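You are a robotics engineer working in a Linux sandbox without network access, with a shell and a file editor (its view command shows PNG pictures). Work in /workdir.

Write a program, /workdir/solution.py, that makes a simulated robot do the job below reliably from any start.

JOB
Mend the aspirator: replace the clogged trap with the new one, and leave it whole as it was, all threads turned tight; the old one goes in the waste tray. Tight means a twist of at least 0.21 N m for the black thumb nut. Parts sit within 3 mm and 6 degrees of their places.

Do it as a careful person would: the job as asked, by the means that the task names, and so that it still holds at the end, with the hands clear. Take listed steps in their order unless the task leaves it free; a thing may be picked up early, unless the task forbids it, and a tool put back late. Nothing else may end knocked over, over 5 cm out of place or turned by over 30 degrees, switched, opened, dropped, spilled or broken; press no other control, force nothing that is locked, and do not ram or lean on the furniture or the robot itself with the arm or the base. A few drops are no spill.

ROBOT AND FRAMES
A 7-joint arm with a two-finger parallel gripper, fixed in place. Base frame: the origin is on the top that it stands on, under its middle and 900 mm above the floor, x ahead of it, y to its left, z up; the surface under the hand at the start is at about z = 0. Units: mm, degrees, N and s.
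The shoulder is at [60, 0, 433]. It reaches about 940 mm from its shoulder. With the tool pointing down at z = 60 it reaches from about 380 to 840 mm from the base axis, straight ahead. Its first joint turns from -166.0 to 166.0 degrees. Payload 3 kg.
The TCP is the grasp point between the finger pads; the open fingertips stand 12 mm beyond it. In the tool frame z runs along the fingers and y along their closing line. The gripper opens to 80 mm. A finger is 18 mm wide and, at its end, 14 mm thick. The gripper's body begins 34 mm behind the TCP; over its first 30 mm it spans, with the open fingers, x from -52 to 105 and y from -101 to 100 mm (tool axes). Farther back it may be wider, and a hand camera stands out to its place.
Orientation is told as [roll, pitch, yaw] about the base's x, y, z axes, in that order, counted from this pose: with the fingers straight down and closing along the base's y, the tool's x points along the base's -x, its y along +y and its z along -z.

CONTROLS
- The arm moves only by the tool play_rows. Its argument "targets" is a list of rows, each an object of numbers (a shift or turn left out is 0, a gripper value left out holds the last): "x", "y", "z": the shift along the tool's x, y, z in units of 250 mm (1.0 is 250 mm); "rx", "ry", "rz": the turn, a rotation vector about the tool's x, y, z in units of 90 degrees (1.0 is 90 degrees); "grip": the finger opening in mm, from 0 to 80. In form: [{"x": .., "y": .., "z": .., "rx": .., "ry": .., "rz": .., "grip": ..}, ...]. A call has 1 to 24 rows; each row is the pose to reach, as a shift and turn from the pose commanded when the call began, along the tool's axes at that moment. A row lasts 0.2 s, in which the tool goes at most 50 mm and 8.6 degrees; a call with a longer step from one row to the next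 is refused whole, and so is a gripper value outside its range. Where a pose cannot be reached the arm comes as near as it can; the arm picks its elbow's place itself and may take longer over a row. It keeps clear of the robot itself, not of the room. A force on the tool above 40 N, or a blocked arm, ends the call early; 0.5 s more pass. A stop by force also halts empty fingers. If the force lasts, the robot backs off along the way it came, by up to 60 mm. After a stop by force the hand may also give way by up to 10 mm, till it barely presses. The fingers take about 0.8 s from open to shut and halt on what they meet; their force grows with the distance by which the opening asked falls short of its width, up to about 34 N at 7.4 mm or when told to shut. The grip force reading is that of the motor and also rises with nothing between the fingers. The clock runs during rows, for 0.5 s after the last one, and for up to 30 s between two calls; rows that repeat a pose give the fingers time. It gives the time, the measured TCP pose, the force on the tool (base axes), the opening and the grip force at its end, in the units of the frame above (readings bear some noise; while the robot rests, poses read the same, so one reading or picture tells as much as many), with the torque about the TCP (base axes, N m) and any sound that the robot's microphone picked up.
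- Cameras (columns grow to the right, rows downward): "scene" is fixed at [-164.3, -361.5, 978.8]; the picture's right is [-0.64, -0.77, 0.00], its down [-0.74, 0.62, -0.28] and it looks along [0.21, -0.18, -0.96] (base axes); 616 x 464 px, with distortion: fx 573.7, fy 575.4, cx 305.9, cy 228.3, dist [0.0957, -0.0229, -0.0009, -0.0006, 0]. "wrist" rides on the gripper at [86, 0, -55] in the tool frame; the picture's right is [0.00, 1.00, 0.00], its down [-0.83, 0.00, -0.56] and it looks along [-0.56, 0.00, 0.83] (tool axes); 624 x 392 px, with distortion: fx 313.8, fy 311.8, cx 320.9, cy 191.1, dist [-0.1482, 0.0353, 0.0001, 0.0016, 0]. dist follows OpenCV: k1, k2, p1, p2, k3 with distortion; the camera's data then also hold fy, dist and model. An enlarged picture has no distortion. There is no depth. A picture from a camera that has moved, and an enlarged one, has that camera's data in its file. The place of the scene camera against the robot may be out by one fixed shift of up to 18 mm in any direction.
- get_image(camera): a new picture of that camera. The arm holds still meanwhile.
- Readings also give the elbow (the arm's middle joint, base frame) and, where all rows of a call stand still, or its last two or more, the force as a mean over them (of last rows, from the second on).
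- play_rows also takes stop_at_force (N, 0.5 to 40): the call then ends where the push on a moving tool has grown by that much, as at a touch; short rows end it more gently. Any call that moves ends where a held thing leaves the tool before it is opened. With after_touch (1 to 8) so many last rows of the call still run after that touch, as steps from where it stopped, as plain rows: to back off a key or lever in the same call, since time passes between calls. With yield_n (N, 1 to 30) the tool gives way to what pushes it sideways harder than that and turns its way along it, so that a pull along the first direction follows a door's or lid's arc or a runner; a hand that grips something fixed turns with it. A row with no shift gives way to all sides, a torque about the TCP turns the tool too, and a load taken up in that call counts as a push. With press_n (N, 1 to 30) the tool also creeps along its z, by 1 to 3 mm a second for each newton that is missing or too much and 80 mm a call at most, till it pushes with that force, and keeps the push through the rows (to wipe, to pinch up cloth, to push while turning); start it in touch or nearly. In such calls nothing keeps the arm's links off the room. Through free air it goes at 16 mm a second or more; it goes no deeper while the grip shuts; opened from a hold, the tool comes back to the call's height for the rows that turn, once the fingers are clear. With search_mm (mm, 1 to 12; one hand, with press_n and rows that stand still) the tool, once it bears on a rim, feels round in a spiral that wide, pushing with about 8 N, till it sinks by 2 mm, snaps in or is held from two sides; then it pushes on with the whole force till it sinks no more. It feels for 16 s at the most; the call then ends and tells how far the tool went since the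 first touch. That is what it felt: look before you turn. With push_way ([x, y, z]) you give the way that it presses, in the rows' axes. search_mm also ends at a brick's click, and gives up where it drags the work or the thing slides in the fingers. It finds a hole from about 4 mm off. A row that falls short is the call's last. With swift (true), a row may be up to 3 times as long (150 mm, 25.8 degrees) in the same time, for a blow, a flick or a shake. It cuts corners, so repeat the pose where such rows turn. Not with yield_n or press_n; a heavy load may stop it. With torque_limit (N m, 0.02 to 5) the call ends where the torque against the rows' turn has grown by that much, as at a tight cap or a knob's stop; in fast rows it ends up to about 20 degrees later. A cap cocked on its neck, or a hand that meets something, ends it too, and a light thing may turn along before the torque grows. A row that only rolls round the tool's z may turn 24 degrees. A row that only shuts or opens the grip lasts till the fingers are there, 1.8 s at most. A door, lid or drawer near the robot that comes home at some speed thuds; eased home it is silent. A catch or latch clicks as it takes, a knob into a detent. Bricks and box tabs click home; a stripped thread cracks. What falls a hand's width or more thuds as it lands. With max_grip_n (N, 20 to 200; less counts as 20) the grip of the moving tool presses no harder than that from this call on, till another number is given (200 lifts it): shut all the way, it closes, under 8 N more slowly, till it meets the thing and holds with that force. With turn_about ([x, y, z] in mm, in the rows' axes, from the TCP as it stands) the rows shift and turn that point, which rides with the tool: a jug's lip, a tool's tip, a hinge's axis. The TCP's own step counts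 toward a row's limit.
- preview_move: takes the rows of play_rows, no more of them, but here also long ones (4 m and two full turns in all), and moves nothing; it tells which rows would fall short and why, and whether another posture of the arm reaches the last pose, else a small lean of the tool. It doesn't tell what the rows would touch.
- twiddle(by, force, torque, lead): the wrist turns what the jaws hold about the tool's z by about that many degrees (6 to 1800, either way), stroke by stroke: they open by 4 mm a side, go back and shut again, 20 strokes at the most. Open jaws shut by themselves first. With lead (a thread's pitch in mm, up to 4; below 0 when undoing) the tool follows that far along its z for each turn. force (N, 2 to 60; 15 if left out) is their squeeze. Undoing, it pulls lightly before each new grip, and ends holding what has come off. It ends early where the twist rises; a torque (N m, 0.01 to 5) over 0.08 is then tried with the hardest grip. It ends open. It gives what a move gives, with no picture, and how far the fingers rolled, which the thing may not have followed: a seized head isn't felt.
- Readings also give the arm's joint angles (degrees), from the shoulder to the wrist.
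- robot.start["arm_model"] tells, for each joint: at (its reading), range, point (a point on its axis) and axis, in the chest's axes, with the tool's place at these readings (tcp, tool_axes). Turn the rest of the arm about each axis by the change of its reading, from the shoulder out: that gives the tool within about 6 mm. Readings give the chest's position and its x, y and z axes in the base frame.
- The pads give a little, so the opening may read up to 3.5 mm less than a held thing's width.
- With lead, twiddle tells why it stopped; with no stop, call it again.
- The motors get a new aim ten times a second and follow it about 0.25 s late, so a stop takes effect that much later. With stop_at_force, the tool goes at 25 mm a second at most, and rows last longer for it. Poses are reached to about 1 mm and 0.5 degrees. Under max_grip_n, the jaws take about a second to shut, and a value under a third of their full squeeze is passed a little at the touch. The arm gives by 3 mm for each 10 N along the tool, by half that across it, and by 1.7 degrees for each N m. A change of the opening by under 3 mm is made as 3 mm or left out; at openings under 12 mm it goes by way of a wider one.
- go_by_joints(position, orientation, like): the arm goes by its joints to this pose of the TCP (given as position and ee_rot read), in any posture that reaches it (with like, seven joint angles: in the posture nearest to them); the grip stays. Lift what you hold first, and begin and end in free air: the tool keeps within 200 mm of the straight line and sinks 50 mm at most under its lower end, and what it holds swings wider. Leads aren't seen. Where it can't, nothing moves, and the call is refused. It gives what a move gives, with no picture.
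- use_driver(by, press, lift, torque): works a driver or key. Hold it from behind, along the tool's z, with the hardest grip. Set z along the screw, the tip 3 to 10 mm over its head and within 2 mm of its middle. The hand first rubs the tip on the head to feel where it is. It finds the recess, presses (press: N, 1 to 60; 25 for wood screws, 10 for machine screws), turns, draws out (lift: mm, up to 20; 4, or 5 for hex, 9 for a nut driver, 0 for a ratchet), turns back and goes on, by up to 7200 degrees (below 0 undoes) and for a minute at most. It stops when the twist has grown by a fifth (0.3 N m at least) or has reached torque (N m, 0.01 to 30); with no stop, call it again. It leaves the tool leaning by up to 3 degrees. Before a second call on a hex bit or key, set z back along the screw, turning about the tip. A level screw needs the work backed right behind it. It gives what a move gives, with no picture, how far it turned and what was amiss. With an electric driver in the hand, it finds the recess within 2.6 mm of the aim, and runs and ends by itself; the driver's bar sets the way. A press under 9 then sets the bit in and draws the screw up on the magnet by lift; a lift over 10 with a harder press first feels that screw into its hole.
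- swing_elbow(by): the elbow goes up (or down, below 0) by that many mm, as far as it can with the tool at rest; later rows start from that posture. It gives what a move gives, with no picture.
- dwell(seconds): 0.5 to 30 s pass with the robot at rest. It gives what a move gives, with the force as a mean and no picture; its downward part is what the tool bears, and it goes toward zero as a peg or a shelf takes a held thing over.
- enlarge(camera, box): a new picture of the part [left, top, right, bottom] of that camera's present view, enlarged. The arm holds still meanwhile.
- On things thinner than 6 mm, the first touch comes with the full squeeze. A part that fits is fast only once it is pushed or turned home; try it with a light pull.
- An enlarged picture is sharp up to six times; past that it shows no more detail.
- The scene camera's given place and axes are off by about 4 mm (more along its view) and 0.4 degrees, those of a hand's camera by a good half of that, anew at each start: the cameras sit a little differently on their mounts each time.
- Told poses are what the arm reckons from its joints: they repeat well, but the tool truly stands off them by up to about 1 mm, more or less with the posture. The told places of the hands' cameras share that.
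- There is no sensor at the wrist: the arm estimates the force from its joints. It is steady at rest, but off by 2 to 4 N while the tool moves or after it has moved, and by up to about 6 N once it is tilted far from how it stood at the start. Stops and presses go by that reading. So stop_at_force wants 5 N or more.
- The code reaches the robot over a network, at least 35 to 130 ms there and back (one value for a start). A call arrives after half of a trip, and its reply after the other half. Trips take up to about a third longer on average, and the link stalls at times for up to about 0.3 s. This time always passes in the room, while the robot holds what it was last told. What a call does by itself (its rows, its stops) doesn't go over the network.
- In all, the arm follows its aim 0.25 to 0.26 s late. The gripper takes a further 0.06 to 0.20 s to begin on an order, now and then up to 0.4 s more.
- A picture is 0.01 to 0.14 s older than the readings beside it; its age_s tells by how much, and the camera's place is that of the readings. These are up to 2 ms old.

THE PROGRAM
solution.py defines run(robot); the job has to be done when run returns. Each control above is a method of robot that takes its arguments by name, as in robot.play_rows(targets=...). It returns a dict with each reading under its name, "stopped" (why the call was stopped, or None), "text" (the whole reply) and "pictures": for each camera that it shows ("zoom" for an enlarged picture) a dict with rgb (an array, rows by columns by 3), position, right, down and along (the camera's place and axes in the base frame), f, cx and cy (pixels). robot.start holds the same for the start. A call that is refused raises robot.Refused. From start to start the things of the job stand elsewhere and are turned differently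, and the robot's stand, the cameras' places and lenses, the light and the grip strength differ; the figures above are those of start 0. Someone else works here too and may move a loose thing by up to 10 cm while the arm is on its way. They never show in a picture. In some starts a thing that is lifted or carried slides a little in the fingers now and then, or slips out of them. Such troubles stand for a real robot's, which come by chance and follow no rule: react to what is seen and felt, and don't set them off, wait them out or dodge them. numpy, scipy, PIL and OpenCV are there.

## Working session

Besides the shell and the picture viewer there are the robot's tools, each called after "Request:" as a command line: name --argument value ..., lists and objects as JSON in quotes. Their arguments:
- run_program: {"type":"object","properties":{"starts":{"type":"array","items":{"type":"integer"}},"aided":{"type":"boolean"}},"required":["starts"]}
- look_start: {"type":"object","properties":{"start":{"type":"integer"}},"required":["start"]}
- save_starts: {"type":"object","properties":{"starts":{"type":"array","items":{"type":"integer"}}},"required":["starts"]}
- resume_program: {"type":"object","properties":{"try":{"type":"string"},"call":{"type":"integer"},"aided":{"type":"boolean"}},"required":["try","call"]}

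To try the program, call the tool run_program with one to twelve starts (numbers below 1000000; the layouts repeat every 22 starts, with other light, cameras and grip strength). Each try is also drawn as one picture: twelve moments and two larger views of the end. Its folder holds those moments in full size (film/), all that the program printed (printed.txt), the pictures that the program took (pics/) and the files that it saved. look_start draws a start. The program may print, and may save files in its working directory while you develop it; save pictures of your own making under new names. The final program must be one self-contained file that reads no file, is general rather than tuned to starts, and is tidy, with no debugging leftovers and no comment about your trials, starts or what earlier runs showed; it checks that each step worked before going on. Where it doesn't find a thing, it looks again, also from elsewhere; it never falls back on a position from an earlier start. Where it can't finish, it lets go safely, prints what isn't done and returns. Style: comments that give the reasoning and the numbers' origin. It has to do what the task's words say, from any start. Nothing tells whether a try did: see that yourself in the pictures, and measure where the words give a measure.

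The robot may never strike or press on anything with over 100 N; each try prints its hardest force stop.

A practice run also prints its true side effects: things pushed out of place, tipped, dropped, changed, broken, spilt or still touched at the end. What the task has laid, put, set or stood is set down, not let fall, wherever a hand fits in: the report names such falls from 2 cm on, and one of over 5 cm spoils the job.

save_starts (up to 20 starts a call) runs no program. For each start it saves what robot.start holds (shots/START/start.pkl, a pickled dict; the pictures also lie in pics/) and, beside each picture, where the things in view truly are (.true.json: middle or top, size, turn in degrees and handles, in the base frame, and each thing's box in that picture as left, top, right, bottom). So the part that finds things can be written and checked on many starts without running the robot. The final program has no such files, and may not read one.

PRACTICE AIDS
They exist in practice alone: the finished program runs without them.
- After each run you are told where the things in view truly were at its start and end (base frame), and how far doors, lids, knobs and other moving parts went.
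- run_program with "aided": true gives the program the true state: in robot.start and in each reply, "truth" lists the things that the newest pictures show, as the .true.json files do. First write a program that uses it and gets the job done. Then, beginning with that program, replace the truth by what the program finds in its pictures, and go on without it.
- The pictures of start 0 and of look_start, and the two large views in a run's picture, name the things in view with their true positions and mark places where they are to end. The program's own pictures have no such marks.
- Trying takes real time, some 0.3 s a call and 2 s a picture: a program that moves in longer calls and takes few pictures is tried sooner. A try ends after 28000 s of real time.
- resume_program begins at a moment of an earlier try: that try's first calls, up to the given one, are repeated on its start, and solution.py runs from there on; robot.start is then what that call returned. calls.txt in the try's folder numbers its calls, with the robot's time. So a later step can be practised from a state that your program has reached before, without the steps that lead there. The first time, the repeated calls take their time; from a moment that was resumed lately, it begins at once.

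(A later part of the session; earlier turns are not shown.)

```bash
cd /workdir && cat src/c_vision.py
```

```text
# ------------------------------------------------------------------------------------ vision

class View:
    """A picture with its camera. mount corrects the told camera: a shift and a turn in its own
    axes. The fingers (hand: the tool's pose and the opening) and screens (shapes with their poses)
    hide what is behind them. cast is the colour that white takes on."""

    def __init__(self, picture, mount=np.zeros(6), hand=None, screens=(), cast=1.0):
        self.picture, self.hand, self.screens, self.cast = picture, hand, screens, cast
        self.rgb = np.asarray(picture["rgb"], np.float32)
        self.focal = np.array([picture["f"], picture.get("fy", picture["f"])])
        self.centre = np.array([picture["cx"], picture["cy"]])
        self.dist = np.asarray(picture.get("dist", np.zeros(5)), float)
        self.size = np.array(self.rgb.shape[1::-1])
        self.fields = {}
        self.set_mount(mount)

    def set_mount(self, mount):
        axes = np.stack([self.picture[k] for k in ("right", "down", "along")], axis=1)
        self.camera = Pose(self.picture["position"], axes) @ Pose(mount[:3], turn(mount[3:]))

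    def project(self, points):
        q = self.camera.to_local(points)
        xy = q[..., :2] / np.maximum(q[..., 2:], 1.0)
        if self.dist.any():
            k1, k2, p1, p2, k3 = self.dist
            x, y = xy[..., 0], xy[..., 1]
            r2 = np.minimum(x * x + y * y, 2.0)  # the polynomial only holds inside the picture
            gain = 1 + r2 * (k1 + r2 * (k2 + r2 * k3))
            xy = np.stack([x * gain + 2 * p1 * x * y + p2 * (r2 + 2 * x * x),
                           y * gain + p1 * (r2 + 2 * y * y) + 2 * p2 * x * y], axis=-1)
        return np.where(q[..., 2:] > 1, xy * self.focal + self.centre, -1e3)

    def scale(self, point):
        """Pixels per mm at a point."""
        return self.focal[0] / max(self.camera.to_local(point)[2], 20.0)

    def shows(self, pixels, margin=2):
        return np.all((pixels >= margin) & (pixels <= self.size - 1 - margin), axis=-1)

    def read(self, image, pixels):
        """Nearest values of an image of this view; zero outside."""
        i = np.rint(np.clip(pixels, 0, self.size - 1)).astype(np.intp)
        values = image[i[..., 1], i[..., 0]]
        values[~self.shows(pixels)] = 0
        return values

    def colours(self, points):
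        if "colour" not in self.fields:
            self.fields["colour"] = cv2.GaussianBlur(self.rgb, (0, 0), 1.2) / self.cast
        return self.read(self.fields["colour"], self.project(points))

    def edge_field(self, blur):
        """Edges as complex numbers: twice their direction as the angle, so that light-to-dark
        equals dark-to-light, and a length that saturates at 1 well above the picture's grain."""
        blur = max(0.8, round(blur * 2) / 2)
        if blur not in self.fields:
            smooth = cv2.GaussianBlur(self.rgb, (0, 0), blur)
            gx = cv2.Sobel(smooth, cv2.CV_32F, 1, 0, scale=0.125)
            gy = cv2.Sobel(smooth, cv2.CV_32F, 0, 1, scale=0.125)
            xx, yy, xy = (gx * gx).sum(2), (gy * gy).sum(2), (gx * gy).sum(2)
            grain = max(9 * np.percentile(xx + yy, 35), 2.0 / blur ** 2)
            self.fields[blur] = ((xx - yy + 2j * xy) / (xx + yy + grain)).astype(np.complex64)
        return self.fields[blur]

    def normals(self, points, tangents):
        """Pixels of outline points and the unit normals of the outline there."""
        pixels = self.project(points)
        along = unit(self.project(points + 0.1 * tangents) - pixels + 1e-9)
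        return pixels, along[..., ::-1] * [1, -1]

    def nearest_edges(self, pixels, normals, reach):
        """Along each normal the best edge within reach pixels, and how clear it is (0 to 1)."""
        if "sharp" not in self.fields:
            self.fields["sharp"] = cv2.GaussianBlur(self.rgb, (0, 0), 1.0)
        steps = np.arange(-reach - 2, reach + 3)
        path = (pixels[:, None] + steps[:, None] * normals[:, None]).astype(np.float32)
        line = cv2.remap(self.fields["sharp"], path[..., 0], path[..., 1], cv2.INTER_LINEAR,
                         borderMode=cv2.BORDER_REPLICATE)
        slope = np.linalg.norm(line[:, 2:] - line[:, :-2], axis=2)
        before, here, after = slope[:, :-2], slope[:, 1:-1], slope[:, 2:]
        peaks = np.where((here >= before) & (here >= after), here, 0)
        best = np.argmax(np.sqrt(peaks) * np.exp(-(steps[2:-2] / reach) ** 2), axis=1)
        a, b, c, peak = (v[np.arange(len(pixels)), best] for v in (before, here, after, peaks))
        offset = steps[2:-2][best] + np.clip(0.5 * (a - c) / np.minimum(a - 2 * b + c, -1e-6), -1, 1)
        return pixels + offset[:, None] * normals, peak / np.hypot(peak, 8.0)


def visible_outline(view, shape, pose):
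    """Points and tangents (in the shape's frame) of the edges that nothing hides."""
    eye = pose.to_local(view.camera.p)
    points, tangents = shape.outline(eye)
    sight = points[:, None] + np.r_[1.5:12:1.5, 12:90:3][:, None] * unit(eye - points)[:, None]
    hidden = shape.contains(sight)
    for screen, place in view.screens:
        hidden |= screen.contains(place.to_local(pose.to_world(sight)))
    if view.hand is not None:
        tool, opening = view.hand
        q = tool.to_local(pose.to_world(sight))
        out = np.abs(q[..., 1]) - opening / 2
        hidden |= (np.abs(q[..., 0]) < 11) & (q[..., 2] < 13) & (out > -1) & (out < 28)
    keep = ~hidden.any(axis=1) & view.shows(view.project(pose.to_world(points)), -20)
    return points[keep], tangents[keep]


def edge_match(view, points, tangents, shifts, blur):
    """For each shift of an outline, how well the picture's edges run along it (at most 1)."""
    if len(points) < 12:
        return np.zeros(len(shifts))
    normals = view.normals(points, tangents)[1]
    wanted = (normals[:, 0] - 1j * normals[:, 1]) ** 2
    found = view.read(view.edge_field(blur), view.project(points + shifts[:, None]))
    return (found * wanted.astype(np.complex64)).real.mean(axis=1)


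def match(view, shape, pose):
    """The quality of a fit: the edge match at a blur of a quarter millimetre."""
    points, tangents = visible_outline(view, shape, pose)
    return float(edge_match(view, pose.to_world(points), tangents @ pose.R.T, np.zeros((1, 3)),
                            0.25 * view.scale(pose.p))[0])


def nudged(pose, frame, move):
    """The pose shifted along and turned about the axes of frame."""
    spin = turn(frame.R @ move[3:])
    return Pose(frame.p + spin @ (pose.p - frame.p) + frame.R @ move[:3], spin @ pose.R)


def search(view, shape, pose, frame, spans, step, keep=1):
    """The best (match, pose) pairs on a lattice: shifts and turns of up to spans in frame."""
    shifts = lattice(spans[:3], step) @ frame.R.T
    found = []
    for spin in lattice(spans[3:], np.degrees(1.4 * step / max(shape.radius, shape.height))):
        trial = nudged(pose, frame, np.r_[0, 0, 0, spin])
        points, tangents = visible_outline(view, shape, trial)
        scores = edge_match(view, trial.to_world(points), tangents @ trial.R.T, shifts,
                            0.5 * step * view.scale(pose.p))
        found += [(scores[i], trial.shifted(shifts[i])) for i in np.argsort(-scores)[:keep]]
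    return sorted(found, key=lambda f: -f[0])[:keep]


def refine(view, shape, pose, frame, play, reach=1.0):
    """Pull the outline onto the nearest edges. play gives, for the six moves in frame, how far
    each may be expected to go (0: not at all)."""
    play = np.asarray(play, float)
    free = play > 0
    move = np.zeros(6)
    scale = view.scale(pose.p)
    for width in (reach, 0.6 * reach, 0.4 * reach):
        now = nudged(pose, frame, move)
        points, tangents = visible_outline(view, shape, now)
        if len(points) < 12:
            break
        pixels, normals = view.normals(now.to_world(points), tangents @ now.R.T)
        edges, clear = view.nearest_edges(pixels, normals, max(2, int(round(width * scale))))
        clear *= view.shows(pixels)

        def misfit(values):
            trial = np.zeros(6)
            trial[free] = values
            off = ((view.project(nudged(pose, frame, trial).to_world(points)) - edges) * normals).sum(1)
            tolerance = max(0.6, 0.25 * width * scale)
            return np.r_[clear * np.sign(off) * np.sqrt(np.log1p((off / tolerance) ** 2)), values / play[free]]

        move[free] = least_squares(misfit, move[free], max_nfev=12).x
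    return nudged(pose, frame, move)


def fit(view, shape, pose, frame, spans, play, step=0.8):
    """Search, then refine the few best finds: returns the pose and its quality."""
    fits = [refine(view, shape, start, frame, play, 1.3 * step)
            for _, start in search(view, shape, pose, frame, spans, step, keep=4)]
    qualities = [match(view, shape, f) for f in fits]
    return fits[int(np.argmax(qualities))], max(qualities)


def ramp(value, low, high):
    return np.clip((value - low) / (high - low), 0, 1)


def likeness(colour, rgb):
    """How much (0 to 1) pixels look like a named colour. Shares of the three channels are used,
    since the light's strength varies."""
    r, g, b = np.moveaxis(rgb / (rgb.sum(axis=-1, keepdims=True) + 10), -1, 0)
    if colour == "red":
        return ramp(r - g, 0.15, 0.3)
    if colour == "yellow":
        return ramp(g - b, 0.12, 0.24) * ramp(g - 0.65 * r, 0, 0.04)
    if colour == "brown":
        warm = ramp(g - b, 0.03, 0.07) * ramp(0.85 * r - g, 0, 0.03) * ramp(g - r, -0.25, -0.18)
        return warm * (1 - likeness("yellow", rgb))
    if colour == "blue":
        return ramp(b - g, 0.08, 0.16)
    grey = 1 - ramp(np.maximum(np.abs(r - g), np.abs(g - b)), 0.1, 0.2)
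    return grey * (1 - ramp(rgb.mean(axis=-1), 100, 150)) if colour == "black" else grey


def colour_match(view, shape, pose, colour):
    points = pose.to_world(shape.body)
    seen = view.shows(view.project(points))
    return float(likeness(colour, view.colours(points[seen])).mean()) if seen.any() else 0.0


def colour_cast(view, board):
    """The tint of the aspirator's white base, from pixels that are neither dark nor burnt out."""
    rgb = view.colours(board.to_world(BASE_MIDDLE + lattice([*(BASE_HALF - 15), 0], 5) + BASE_TOP * UP))
    rgb = rgb[(rgb.min(axis=1) > 60) & (rgb.max(axis=1) < 250)]
    return np.median(rgb / rgb.mean(axis=1, keepdims=True), axis=0) if len(rgb) > 50 else 1.0


def find_board(view):
    """The board's frame, to about 20 mm, and how convincing it is (at most 3): the place and turn
    at which a light aspirator on a dark board has a red tray beside it."""
    def level(span, z):
        points = lattice([span, span, 0], 10) + z * UP
        return points.reshape(span // 5 + 1, -1, 3)

    def light(z):
        ratio = (view.colours(level(900, z)).sum(axis=-1) + 1) / (np.median(view.rgb.sum(axis=-1)) + 1)
        return np.clip(np.log(ratio) / 0.5, -1, 1) * view.shows(view.project(level(900, z)))

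    def mean_over(image, mask):
        return cv2.filter2D(image.astype(np.float32), -1, np.float32(mask / mask.sum()),
                            borderType=cv2.BORDER_CONSTANT)

    top, ground = light(BASE_TOP), light(BOARD_TOP)
    red = likeness("red", view.colours(level(900, 25)))
    best = (-np.inf, None)
    for yaw in range(0, 360, 3):
        local = level(340, 0) @ rot_z(yaw)
        base = outside_box(local - BASE_MIDDLE, BASE_HALF)
        tray = outside_box(local - TRAY_PLACE, TRAY.half)
        bare = (outside_box(local, BOARD_HALF) < 0) & (base > 10) & (tray > 0)
        score = mean_over(top, base < 0) - mean_over(ground, bare) + mean_over(red, tray < 0)
        if score.max() > best[0]:
            best = (score.max(), Pose(level(900, 0).reshape(-1, 3)[score.argmax()], rot_z(yaw)))
    return best[1], float(best[0])
```

```bash
cd /workdir && cat src/d_arm.py src/e_space.py
```

```text
# --------------------------------------------------------------------------------------- arm

DOWN = np.diag([-1.0, 1.0, -1.0])  # the tool's axes at roll, pitch and yaw 0
SHOULDER = np.array([60.0, 0.0, 433.0])
UPPER_ARM, FOREARM, WRIST_BACK, WRIST_ASIDE = 326.6, 392.8, 207.0, 88.0  # from the arm's model
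# Shoulder to wrist. The elbow's stops are at 201 and 719; under about 250 the arm evades the
# near one by swinging its elbow over.
SPAN_MIN, SPAN_MAX = 250.0, 700.0
# The tool's yaw, counted from the arm's azimuth: the last joint's range less 14 degrees.
ROLL_MIN, ROLL_MAX = -105.0, 195.0


def azimuth(p):
    return heading(p - SHOULDER)


def attitude(yaw, pitch=0.0):
    """The tool pointing down, then pitched about the line along which the fingers close."""
    return rot_z(yaw) @ rot_y(pitch) @ DOWN


def yaw_and_tilt(tool):
    """The tool's yaw, unwrapped as the last joint has it, and the rotation vector that tilts it."""
    tilt = turn_onto(UP, -tool.R[:, 2])
    yaw = heading((turn(-tilt) @ tool.R @ DOWN)[:, 0])
    middle = azimuth(tool.p) + (ROLL_MIN + ROLL_MAX) / 2
    return middle + wrap(yaw - middle), tilt


def wrist_span(tool):
    flange = tool.p - WRIST_BACK * tool.R[:, 2] - SHOULDER
    along = flange @ tool.R[:, 2]
    return float(np.hypot(np.sqrt(max(flange @ flange - along ** 2, 0)) - WRIST_ASIDE, along))


def reachable(tool):
    roll = yaw_and_tilt(tool)[0] - azimuth(tool.p)
    return SPAN_MIN <= wrist_span(tool) <= SPAN_MAX and ROLL_MIN <= roll <= ROLL_MAX


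def strain(points):
    """How far places lie outside the ring in which the upright tool can go from the table up to the
    height of the stack without leaning."""
    reach = np.linalg.norm((points - SHOULDER)[..., :2], axis=-1)
    return np.maximum(np.maximum(325 - reach, reach - 740), 0)


def swung(pose, vector, about):
    """The pose turned by a rotation vector about a point."""
    return Pose(about + turn(vector) @ (pose.p - about), turn(vector) @ pose.R)


def leaned(tool, about=None):
    """The pose, leaned in the arm's plane as little as brings the wrist within reach."""
    axis = rot_z(azimuth(tool.p))[:, 1] * (1 if wrist_span(tool) < SPAN_MIN else -1)
    for angle in np.arange(0, 50, 0.5):
        trial = swung(tool, angle * axis, tool.p if about is None else about)
        if SPAN_MIN <= wrist_span(trial) <= SPAN_MAX:
            break
    return trial


def plain_posture(tool):
    """Joint angles with the elbow up in the arm's plane. The bent links add 14.6 degrees at the
    shoulder and 26.8 at the elbow."""
    yaw, tilt = yaw_and_tilt(tool)
    plane = rot_z(azimuth(tool.p))
    lean = float(tilt @ plane[:, 1])
    wrist = plane.T @ (tool.p - SHOULDER) + rot_y(lean) @ [-WRIST_ASIDE, 0, WRIST_BACK]

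    def corner(a, b, opposite):
        return np.degrees(np.arccos(np.clip((a * a + b * b - opposite ** 2) / (2 * a * b), -1, 1)))

    span = np.linalg.norm(wrist)
    shoulder = angle_between(wrist, UP) - corner(UPPER_ARM, span, FOREARM) - 14.6
    elbow = 180 + 26.8 - corner(UPPER_ARM, FOREARM, span)
    return [azimuth(tool.p), float(shoulder), 0.0, float(elbow), 0.0,
            float(180 - shoulder - elbow + lean), azimuth(tool.p) - yaw]


class Arm:
    """Moves and pictures. tool is the measured pose; aim is the commanded one, from which the
    robot counts its rows."""

    def __init__(self, robot):
        self.robot = robot
        self.least_width = None  # while something is held: under this the jaws have lost it
        self.mount, self.screens, self.cast = np.zeros(6), [], 1.0
        self.note(robot.start)
        self.aim = self.tool
        self.lens = robot.start["pictures"]["wrist"]
        self.lens_in_tool = self.tool.inverse() @ View(self.lens).camera

    def note(self, reply):
        self.reply, self.width = reply, reply["width"]
        turned = Rotation.from_euler("xyz", reply["ee_rot"], degrees=True).as_matrix()
        self.tool = Pose(reply["position"], turned @ DOWN)

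    def check_hold(self):
        if self.least_width is not None and self.width < self.least_width:
            self.least_width = None
            raise Mishap("it slipped out of the fingers")

    def is_near(self, pose, distance, angle):
        return (np.linalg.norm(self.tool.p - pose.p) < distance
                and np.linalg.norm(turn_vector(self.tool.R @ pose.R.T)) < angle)

    def send(self, rows, end, **options):
        """Play rows that end at the pose end. Tells whether a touch that was felt for ended them."""
        self.note(self.robot.play_rows(targets=rows, **options))
        stopped = self.reply["stopped"] or ""
        fell_short = any(key.startswith("out of reach") for key in self.reply)
        if not stopped and not fell_short:
            self.aim = end
        elif "on the row" in stopped and np.linalg.norm(end.p - self.aim.p) > 0.1:
            way = unit(end.p - self.aim.p)
            self.aim = self.aim.shifted(way * ((self.tool.p - self.aim.p) @ way))
        else:
            self.aim = self.tool
        self.check_hold()
        if stopped and ("left the tool" in stopped or not {"stop_at_force", "search_mm"} & options.keys()):
            raise Mishap(stopped)
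        if fell_short and not self.is_near(end, 5, 10):
            raise Mishap("the arm fell short")
        return bool(stopped)

    def play(self, poses, opening=None, **options):
        for first in range(0, len(poses), 18):  # 18 rows of 8 degrees stay under half a turn
            batch, rows = poses[first:first + 18], []
            for pose in batch:
                step = self.aim.inverse() @ pose
                values = np.r_[step.p / 250, turn_vector(step.R) / 90]
                rows.append(dict(zip(("x", "y", "z", "rx", "ry", "rz"), values.round(6).tolist())))
            if opening is not None:
                rows[0]["grip"] = float(opening)
            if self.send(rows, batch[-1], **options):
                return True
        return False

    def move(self, goal, step=40.0, opening=None, **options):
        """Go straight to a pose in rows of at most step mm, leaning where the reach calls for it."""
        start = self.aim
        (yaw0, tilt0), (yaw1, tilt1) = yaw_and_tilt(start), yaw_and_tilt(goal)
        count = int(max(np.linalg.norm(goal.p - start.p) / step, abs(yaw1 - yaw0) / 8)) + 1
        for count in range(count, count + 40):
            poses = [leaned(Pose(start.p + t * (goal.p - start.p),
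                                 turn(tilt0 + t * (tilt1 - tilt0)) @ attitude(yaw0 + t * (yaw1 - yaw0))))
                     for t in np.arange(1, count + 1) / count]
            if all(np.linalg.norm(turn_vector(a.R.T @ b.R)) < 8.3 for a, b in zip([start] + poses, poses)):
                break
        return self.play(poses, opening, **options)

    def rise(self, by, **options):
        return self.move(self.aim.raised(by), **options)

    def travel(self, goal, height, opening=None):
        """Up to a height, over, and down to the goal, feeling for anything unforeseen."""
        if apart(self.aim.p, goal.p) > 15 or angle_between(self.aim.R[:, 0], goal.R[:, 0]) > 15:
            if self.aim.p[2] < height - 1:
                self.rise(height - self.aim.p[2])
            self.raise_elbow()
            self.move(Pose(at_height(goal.p, max(height, goal.p[2])), goal.R), opening=opening)
            self.raise_elbow()
        if opening is not None and abs(self.width - opening) > 3:
            self.grip(opening)
        if goal.p[2] < min(self.aim.p[2], height) - 1:
            if self.move(goal, step=20, stop_at_force=15):
                raise Mishap("something is in the way")
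        elif np.linalg.norm(self.aim.p - goal.p) > 0.01:
            self.move(goal)

    def raise_elbow(self):
        """Rolls of the tool make the elbow drift aside, as the third joint shows. On a way toward the
        base, that would drive the first joint to its stop. One swing takes back some 15 degrees."""
        for _ in range(3):
            if abs(self.reply["joint angles"][2]) > 25:
                self.note(self.robot.swing_elbow(by=100))
                self.aim = self.tool
                self.check_hold()

    def unwind(self, place):
        """If the elbow is far aside, go over and up to a place in free air, and there into the plain
        posture."""
        if abs(self.reply["joint angles"][2]) < 60:
            return
        self.move(Pose(at_height(place, self.aim.p[2]), self.aim.R))
        self.move(Pose(place, attitude(azimuth(place))))
        angles = Rotation.from_matrix(self.aim.R @ DOWN).as_euler("xyz", degrees=True)
        self.note(self.robot.go_by_joints(position=self.aim.p.tolist(), orientation=angles.tolist(),
                                          like=plain_posture(self.aim)))
        self.aim = self.tool
        self.check_hold()

    def settle(self, goal):
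        """Reach a pose to 0.4 mm. The joints stick by about 1 mm, so the tool closes in on a
        shrinking spiral. What error is then left is one in the aim as reckoned here."""
        self.move(goal, step=15)
        for _ in range(3):
            self.play([goal.shifted(rot_z(137.5 * k)[:, 0] * 0.3 * (6 - k)) for k in range(7)])
            error, twist = self.tool.p - goal.p, turn_vector(self.tool.R @ goal.R.T)
            if np.linalg.norm(error * [1, 1, 0.5]) < 0.4 and np.linalg.norm(twist) < 0.5:
                return
            if not self.is_near(goal, 8, 5):
                self.aim = self.tool
                raise Mishap("the arm did not get there")
            self.aim = Pose(goal.p + 0.6 * error, turn(0.6 * twist) @ goal.R)
        self.move(goal)

    def grip(self, opening, **options):
        self.send([{"grip": float(opening)}], self.aim, **options)

    def roll(self, angle, opening=None, **options):
        """Set the jaws, then turn about the tool's axis, anticlockwise as seen from above."""
        count = int(np.ceil(abs(angle) / 23.9))
        rows = [] if opening is None else [{"grip": float(opening)}]
        rows += [{"rz": -angle / 90 * k / count} for k in range(1, count + 1)]
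        self.send(rows, self.aim @ Pose(np.zeros(3), rot_z(-angle)), **options)

    def hand_view(self, picture):
        return View(picture, self.mount, (self.tool, self.width), self.screens, self.cast)

    def look(self):
        return self.hand_view(self.robot.get_image(camera="wrist")["pictures"]["wrist"])

    def zoom(self, shape, pose, margin):
        """An enlarged picture of where a shape is expected, with margin mm round it."""
        view = View(self.lens)
        view.camera = self.tool @ self.lens_in_tool
        points = pose.to_world(shape.outline(pose.to_local(view.camera.p))[0])
        pixels = np.clip(view.project(points), 0, view.size)
        low, high = pixels.min(axis=0), pixels.max(axis=0)
        share = np.max((high - low + 2 * margin * view.scale(points.mean(axis=0))) / view.size)
        half = np.clip(share, 1 / 6, 0.99) * view.size / 2  # sharp up to six times
        middle = np.clip((low + high) / 2, half, view.size - half)
        box = [int(v) for v in np.r_[middle - half, middle + half]]
        return self.hand_view(self.robot.enlarge(camera="wrist", box=box)["pictures"]["zoom"])

# ------------------------------------------------------------------------------- parts, room

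class Part:
    """A loose thing. seat is the height of its foot in the stack; hold is the TCP's height over
    its foot when it is gripped, and width what the jaws then read. entry is how far over its seat
    it first meets the stack."""

    def __init__(self, name, shape, colour, seat=0.0, hold=0.0, width=0.0, entry=0.0, stud=0.0):
        self.name, self.shape, self.colour = name, shape, colour
        self.place, self.hold, self.width, self.entry = np.array([stud, 0.0, seat]), hold, width, entry
        self.opening = min(width + 18, 80.0)
        self.pose = None     # where it was last seen
        self.in_hand = None  # its pose in the tool's frame, while it is held
        self.last_grasp = None  # the tool's pose when it was last let go


class Block:
    """Something to keep clear of: a rounded rectangle, solid up to the height top."""

    def __init__(self, pose, half, corner, top):
        self.pose, self.core, self.corner, self.top = pose, np.array(half) - corner, corner, top

    def distance(self, points):
        """Heights are known about three times as well as places, and count so much more."""
        beside = outside_box(self.pose.to_local(points), self.core) - self.corner
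        return np.maximum(beside, 3 * (points[..., 2] - self.top))


def block_of(part):
    pose, shape = part.pose, part.shape
    return Block(pose, shape.half, shape.corner, pose.p[2] + shape.height)


def tower_blocks(board):
    """What rises from the aspirator's base: the studs, the housing and the hose."""
    return [Block(board, [STUD_X + 8, 8], 8, STUD_TIP),
            Block(board, [30, 30], 30, HOUSING_RIM),
            Block(board @ Pose([0, 30, 0]), [12, 30], 12, 90)]


def fixed_blocks(board):
    base = Block(board @ Pose(BASE_MIDDLE - [0, 5, 0]), BASE_HALF + [0, 5], 5, BASE_TOP)  # with its dial
    own_stand = Block(Pose([-50, 0, 0]), [200, 240], 0, 100)
    return [base, own_stand] + tower_blocks(board)


def clearance(points, board, blocks):
    """The least distance of each set of points from the blocks and from the leaflet, whose foot is
    at least 155 mm behind the housing and which leans back by 0.4 of its height."""
    local = board.to_local(points)
    leaflet = 155 + 0.4 * local[..., 2] - local[..., 1]
    return np.min([leaflet] + [block.distance(points) for block in blocks], axis=0).min(axis=-1)


def hand_points(opening):
    """The hand's underside in the tool's frame: fingers, body and camera."""
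    fingers = [(x, side * (opening / 2 + out), z) for x in (-10, 10) for side in (-1, 1)
               for out, z in ((0, 12), (14, 12), (26, -10))]
    body = lattice([40, 100, 0], 20) - 34 * UP
    camera = lattice([25, 25, 0], 25) + [80, 0, -34]
    return np.vstack([fingers, body, camera])
```

```bash
cd /workdir && sed -n 1,330p src/f_job.py
```

```text
# --------------------------------------------------------------------------------------- job

CLEAR_HEIGHT = NUT_SEAT + NUT.height + 22  # what travels keeps above this
GOOD_FIT = 0.5  # true fits score 0.6 to 0.95, chance ones up to about 0.35
# A stroke is 11 rows of 24 degrees, in the middle of the last joint's range.
STROKE, STROKE_START = 262.0, -86.0
TIGHT = 0.36  # N m: the 0.21 asked for and twice the noise of a reading


class Job:
    def __init__(self, robot):
        self.robot, self.arm = robot, Arm(robot)
        self.board = None
        self.held = None
        self.shunned = []  # places where the held part could not be set down
        self.nuts = [Part("thumb nut", NUT, "black", NUT_SEAT, 15, 28, STUD_TIP - THREAD_START, side * STUD_X)
                     for side in (-1, 1)]
        # The holds keep the fingertips 1.5 to 4 mm over whatever lies under them in the stack.
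        self.bar = Part("clamp bar", BAR, "grey", BAR_SEAT, 13.5, 23.2, STUD_TIP - BAR_SEAT)
        self.dome = Part("dome", DOME, "grey", 103, 21, 57.6, 20)
        self.baffle = Part("baffle", BAFFLE, "blue", 91, 28, 25, 9)
        self.old_trap = Part("clogged trap", TRAP, "brown", 54.5, 61.5, 12, 45)
        self.new_trap = Part("new trap", TRAP, "yellow", 54.5, 61.5, 12, 45)
        self.tray = Part("waste tray", TRAY, "red")
        self.dome.opening = 80.0
        self.things = [*self.nuts, self.bar, self.dome, self.baffle, self.old_trap, self.new_trap, self.tray]
        self.steps = [("find the aspirator, the tray and the new trap", self.find_kit)]
        for part in (*self.nuts, self.bar, self.dome, self.baffle):
            self.add_step(f"take off the {part.name}", part, self.park)
        self.steps.append(("put the clogged trap in the tray", self.dispose))
        for part in (self.new_trap, self.baffle, self.dome, self.bar):
            self.add_step(f"fit the {part.name}", part, self.fit_in)
        for nut in self.nuts:
            self.add_step("screw on the thumb nut", nut, self.screw_on)
        self.steps.append(("tighten the thumb nuts", self.tighten_both))
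        self.steps.append(("see that the clogged trap is still in the tray", self.dispose))

    def add_step(self, text, part, deliver):
        def step():
            if self.held is not part:
                self.take(part)
            deliver(part)
        self.steps.append((text, step))

    def do(self):
        """Each step is tried until it works, backing off after a mishap."""
        while self.steps:
            for attempt in range(8):
                try:
                    if attempt:
                        self.back_off()
                    self.steps[0][1]()
                    break
                except (Mishap, self.robot.Refused) as mishap:
                    print(f"Trying again to {self.steps[0][0]}: {mishap}")
            else:
                raise Trouble("it went wrong eight times")
            self.steps.pop(0)

    def back_off(self):
        if self.arm.least_width is None:
            if self.held is not None:
                self.held.pose, self.held = self.landing(self.held), None
            self.arm.grip(min(self.arm.width + 10, 80))
        self.arm.rise(max(0.0, self.travel_height() - self.arm.aim.p[2]), step=20)
        self.arm.unwind(at_height(self.board.p, 300))

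    def withdraw(self):
        """Set down what is still held, on the board or else where it came from, and take the hand away."""
        def put_back(part):
            self.lower_onto(part, part.pose, self.along_bar())
            self.let_go(part)

        for put_away in (self.park, put_back):
            try:
                if self.held is not None:
                    self.back_off()
                if self.held is not None:
                    put_away(self.held)
                self.back_off()
                self.arm.rise(max(0.0, 280 - self.arm.aim.p[2]))
                return
            except (Mishap, Trouble, self.robot.Refused) as problem:
                print(f"While withdrawing: {problem}")

    # ---- where things are

    def seat(self, part):
        return self.board @ Pose(part.place)

    def in_stack(self, part):
        return part.pose is not None and part.pose.p[2] > BASE_TOP + 2

    def level_under(self, p):
        """The height of what carries a thing that lies about here."""
        local, tray = self.board.to_local(p), self.tray.pose
        if outside_box(local - BASE_MIDDLE, BASE_HALF) < 0:
            return BASE_TOP
        if tray is not None and apart(p, tray.p) < TRAY.radius and outside_box(tray.to_local(p), TRAY.half) < 0:
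            return tray.p[2] + TRAY_FLOOR
        return BOARD_TOP if outside_box(local, BOARD_HALF) < 0 else 0.0

    def landing(self, part):
        """Where to look first for a part that has left the fingers."""
        pose, seat = self.arm.tool @ part.in_hand, self.seat(part)
        if apart(pose.p, seat.p) < 15:
            return seat
        return Pose(at_height(pose.p, self.level_under(pose.p)), rot_z(pose.yaw))

    def lying_about(self, but=None):
        return [thing for thing in self.things
                if thing.pose is not None and not self.in_stack(thing) and thing not in (but, self.held)]

    def blocks(self, but=None):
        return fixed_blocks(self.board) + [block_of(thing) for thing in self.things
                                           if thing.pose is not None and thing not in (but, self.held)]

    def travel_height(self):
        return CLEAR_HEIGHT + (12 if self.held is None else self.held.hold)

    def go(self, goal, opening=None):
        self.arm.travel(goal, self.travel_height(), opening)

    def along_bar(self):
        """The yaw at which the hand fits between the studs, with the camera on the robot's side."""
        away = abs(wrap(self.board.yaw - azimuth(self.board.p))) < 90
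        return self.board.yaw + (0 if away else 180)

    def find_kit(self):
        self.find_aspirator()
        self.calibrate()
        for part in (*self.nuts, self.bar, self.dome, self.baffle, self.old_trap):
            part.pose = self.seat(part)
        for thing in (self.new_trap, self.tray):
            self.search_for(thing)

    def find_aspirator(self):
        """The fixed camera tells roughly where it is; the hand camera has to confirm it. The arm
        may hide it from the fixed camera, so it moves aside for further looks."""
        for swing in (0, 35, -70, 105):
            if swing:
                side = azimuth(self.arm.aim.p) + swing
                side = float(np.clip(side, -120, 120))
                self.arm.move(Pose(at_height(SHOULDER, 450) + 450 * rot_z(side)[:, 0], attitude(side)))
            scene = View(self.robot.get_image(camera="scene")["pictures"]["scene"])
            self.board, score = max(find_board(scene), find_board(self.arm.look()), key=lambda f: f[1])
            if score < 1.2:  # true finds score 1.6 to 2.3
                continue
            self.arm.travel(Pose(at_height(self.board.p, 290), attitude(self.along_bar())), 330, 80)
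            view = self.arm.look()
            self.board, quality = fit(view, CLAMP, self.board, self.board,
                                      [45, 45, 0, 0, 0, 7], [5, 5, 0, 0, 0, 3], 2.5)
            if quality > 0.4:
                self.arm.cast *= colour_cast(view, self.board)
                return
        raise Trouble("the aspirator is not to be seen")

    def calibrate(self):
        """The hand camera sits some mm off its told place. Seen from several places and sides,
        the nuts give its true mount and the board's frame together."""
        sights = []
        for roll, aside, height in ((0, 0, 280), (-86, 40, 235), (0, 60, 235), (0, -60, 235),
                                    (88, -40, 235), (176, 0, 235)):
            yaw = azimuth(self.board.p) + roll
            self.arm.move(Pose(at_height(self.board.p, height) + aside * rot_z(yaw)[:, 1], attitude(yaw)))
            for nut in self.nuts:
                guess = self.seat(nut)
                view = self.arm.zoom(NUT, guess, 12)
                pose, quality = fit(view, NUT, guess, guess, [9, 9, 0, 0, 0, 0], [3, 3, 3, 0, 0, 0])
                if quality > GOOD_FIT:
                    sights.append((view, nut.place + NUT.height * UP, view.project(pose.p + NUT.height * UP)))
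        if len(sights) < 9:
            raise Mishap("the nuts were not seen clearly")

        def frame(values):
            return Pose([*values[6:8], 0], rot_z(values[8]))

        def misfit(values):
            errors = [values[:3] / 2.5, values[3:6] / 0.25]  # the mount's stated errors
            for view, top, pixel in sights:
                view.set_mount(values[:6])
                point = frame(values).to_world(top)
                errors.append((view.project(point) - pixel) / view.scale(point) / 0.2)
            return np.concatenate(errors)

        values = least_squares(misfit, np.r_[np.zeros(6), self.board.p[:2], self.board.yaw],
                               loss="soft_l1", f_scale=2).x
        self.arm.mount, self.board = values[:6], frame(values)
        self.arm.screens = [(HOUSING, self.board)]

    def scan(self, view, thing, around, radius, ruled_out=()):
        """The best (quality, pose) of a thing standing within radius of a point, in a wide picture.
        The search goes by tiles, since the outline changes with the angle of view. Only a nut is
        small enough to have landed on the aspirator's base."""
        shape, turns = thing.shape, not isinstance(thing.shape, Round)
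        others = [other for other in self.lying_about(thing) if self.tray not in (thing, other)]
        blocks = tower_blocks(self.board) + [block_of(other) for other in others]
        taken = [other.pose.p for other in others] + list(ruled_out)

        def possible(p):
            """Not in the air, not inside something else, and not something else seen at another depth."""
            return (abs(self.level_under(p) - p[2]) < 10
                    and all(block.distance(p) > shape.half.min() - 3 for block in blocks)
                    and all(apart(view.project(p), view.project(q)) > 20 * view.scale(p) for q in taken))

        finds = []
        for offset in lattice([radius, radius, 0], 70):
            middle = around + self.board.R @ offset
            local = self.board.to_local(middle)
            on_base = shape is NUT and outside_box(local - BASE_MIDDLE, BASE_HALF) < 36
            for level in (BOARD_TOP, BASE_TOP) if on_base else (BOARD_TOP,):
                tile = Pose(at_height(middle, level), self.board.R)
                if outside_box(local, BOARD_HALF) < 100 and view.shows(view.project(tile.p), -30):
                    finds += [(score * colour_match(view, shape, pose, thing.colour), pose)
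                              for score, pose in search(view, shape, tile, tile, [36, 36, 0, 0, 0, 90 * turns], 3.0)
                              if possible(pose.p)]
        best = (0.0, None)
        for _, pose in sorted(finds, key=lambda f: -f[0])[:3]:
            if thing is not self.tray:  # along the line of sight to the level that it is over
                sight = pose.p + shape.height / 2 * UP - view.camera.p
                pose = pose.shifted(sight * (self.level_under(pose.p) - pose.p[2]) / sight[2])
            pose, quality = fit(view, shape, pose, pose, [3, 3, 0, 0, 0, 3 * turns], [3, 3, 0, 0, 0, 3 * turns], 1.5)
            quality *= ramp(colour_match(view, shape, pose, thing.colour), 0.2, 0.6)
            best = max(best, (quality, pose), key=lambda f: f[0])
        return best

    def search_for(self, thing, ruled_out=()):
        """Look over the board, from its front and then from its ends, nearest places first."""
        last = TRAY_PLACE if thing is self.tray else -TRAY_PLACE
        last = last if thing.pose is None else self.board.to_local(thing.pose.p)
        places = sorted((-170, 0, 170), key=lambda x: abs(x - last[0]))
        for turned, y in ((90, -20), (0, 0), (180, 0)):
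            for x in places:
                p = self.board.to_world([x, y, 270])
                yaw = yaw_and_tilt(Pose(p, attitude(self.board.yaw + turned)))[0]
                yaw = np.clip(yaw, azimuth(p) + ROLL_MIN, azimuth(p) + ROLL_MAX)
                self.go(Pose(p, attitude(yaw)), 80 if self.held is None else None)
                quality, pose = self.scan(self.arm.look(), thing, p, 210, ruled_out)
                if quality > GOOD_FIT:
                    thing.pose = pose
                    return
        raise Trouble(f"the {thing.name} is not to be seen")

    def glance(self):
        """Someone may have moved something: check what lies near the hand."""
        view = self.arm.look()
        for thing in self.lying_about():
            if apart(thing.pose.p, self.arm.tool.p) > 250 or thing is self.old_trap:
                continue
            quality = fit(view, thing.shape, thing.pose, thing.pose, [3, 3, 0, 0, 0, 0], [3, 3, 0, 0, 0, 0], 1.5)[1]
            if quality < GOOD_FIT:
                quality, pose = self.scan(view, thing, thing.pose.p, 70)
                if quality > GOOD_FIT + 0.1:
                    thing.pose = pose

    def see(self, part, span):
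        """A close look at a part that lies about, within span mm of where it was. Returns its pose,
        or None."""
        spin = 0 if isinstance(part.shape, Round) else 1
        view = self.arm.zoom(part.shape, part.pose, span + 3)
        pose, quality = fit(view, part.shape, part.pose, part.pose, [span, span, 0, 0, 0, 0.6 * span * spin],
                            [3, 3, 0.3, 0, 0, 3 * spin], 1.0)
        return pose if quality > GOOD_FIT else None

    def see_in_stack(self, part, low=0.0, high=9.0):
        """A close look at a part from low to high mm over its seat. As a rule it is centred and
        level there, and only its height is in question. Returns its pose, or None."""
        seat, spin = self.seat(part), part is self.bar
        enough = 0.35 if part is self.bar else GOOD_FIT  # steel on white scores 0.55, no bar 0.2
        guess, span = seat.raised((low + high) / 2), (high - low) / 2
        view = self.arm.zoom(part.shape, guess, span + 3)
        pose, quality = fit(view, part.shape, guess, guess, [1, 1, span, 0, 0, 0], [0.3, 0.3, 3, 0, 0, spin], 1.0)
        if quality > enough:
            if part in self.nuts and pose.p[2] < THREAD_START and 1.2 < apart(pose.p, seat.p) < 4:
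                self.board = self.board.shifted(at_height(pose.p - seat.p, 0))  # the aspirator has slid
            return self.seat(part).raised(pose.p[2] - seat.p[2])
        guess = seat.raised(min(part.entry, 20) / 2 + 5)
        pose, quality = fit(self.arm.zoom(part.shape, guess, 24), part.shape, guess, guess,
                            [8, 8, 14, 15, 15, 0], [3, 3, 3, 3, 3, spin], 2.0)
        return pose if quality > enough + 0.1 else None

    def is_home(self, part, pose):
        """A low reading is no fault: a part's edges may be mistaken for those just under them."""
        return pose.p[2] < part.place[2] + 2.5 and pose.tilt < 3 and apart(pose.p, self.seat(part).p) < 2

    # ---- taking

    def grasp_for(self, part):
        """The tool's pose to grip a part: in the stack along the bar, on the board with the most
        room, as upright as the reach allows and, if that does as well, as it was let go."""
        p = part.pose.to_world(part.hold * UP)
        if self.in_stack(part):
            return Pose(p, attitude(self.along_bar()))
        yaws = part.pose.yaw + (np.array([0, 180]) if part is self.bar else np.arange(0, 360, 10))
        wanted = self.arm.aim if part.last_grasp is None else part.last_grasp
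        blocks, hand = self.blocks(part), hand_points(part.opening)
        best = (-np.inf, None)
        for yaw in yaws:
            for pitch in range(-44, 45, 4):
                tool = Pose(p + 9 * np.sin(np.radians(abs(pitch))) * UP * (part.hold < 20), attitude(yaw, pitch))
                if reachable(tool):
                    room = min(clearance(tool.to_world(hand), self.board, blocks), 10)
                    swing = angle_between(tool.R[:, 1], wanted.R[:, 1])
                    best = max(best, (2 * room - abs(pitch) - 0.6 * np.sqrt(swing), tool), key=lambda f: f[0])
        if best[1] is None:
            raise Trouble(f"the {part.name} is out of reach")
        return best[1]

    def locate(self, part):
        """Hover over a part and see just how it lies; if it is gone, search for it."""
        ruled_out = []
        for attempt in range(4):
            tool = self.grasp_for(part)
            self.go(tool.raised(75), part.opening)
            pose = self.see_in_stack(part) if self.in_stack(part) else self.see(part, 12)
            if pose is not None:
                home = self.in_stack(part) and self.is_home(part, pose)
                part.pose, part.last_grasp = self.seat(part) if home else pose, tool
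                return
            if attempt:  # what the search found is not the part
                ruled_out.append(part.pose.p)
            self.search_for(part, ruled_out)
        raise Mishap(f"the {part.name} is not seen from close by")

    def take(self, part):
        self.locate(part)
        arm, stacked = self.arm, self.in_stack(part)
        if stacked and part in self.nuts and part.pose.p[2] < THREAD_START + 2:
            return self.unscrew(part)
```

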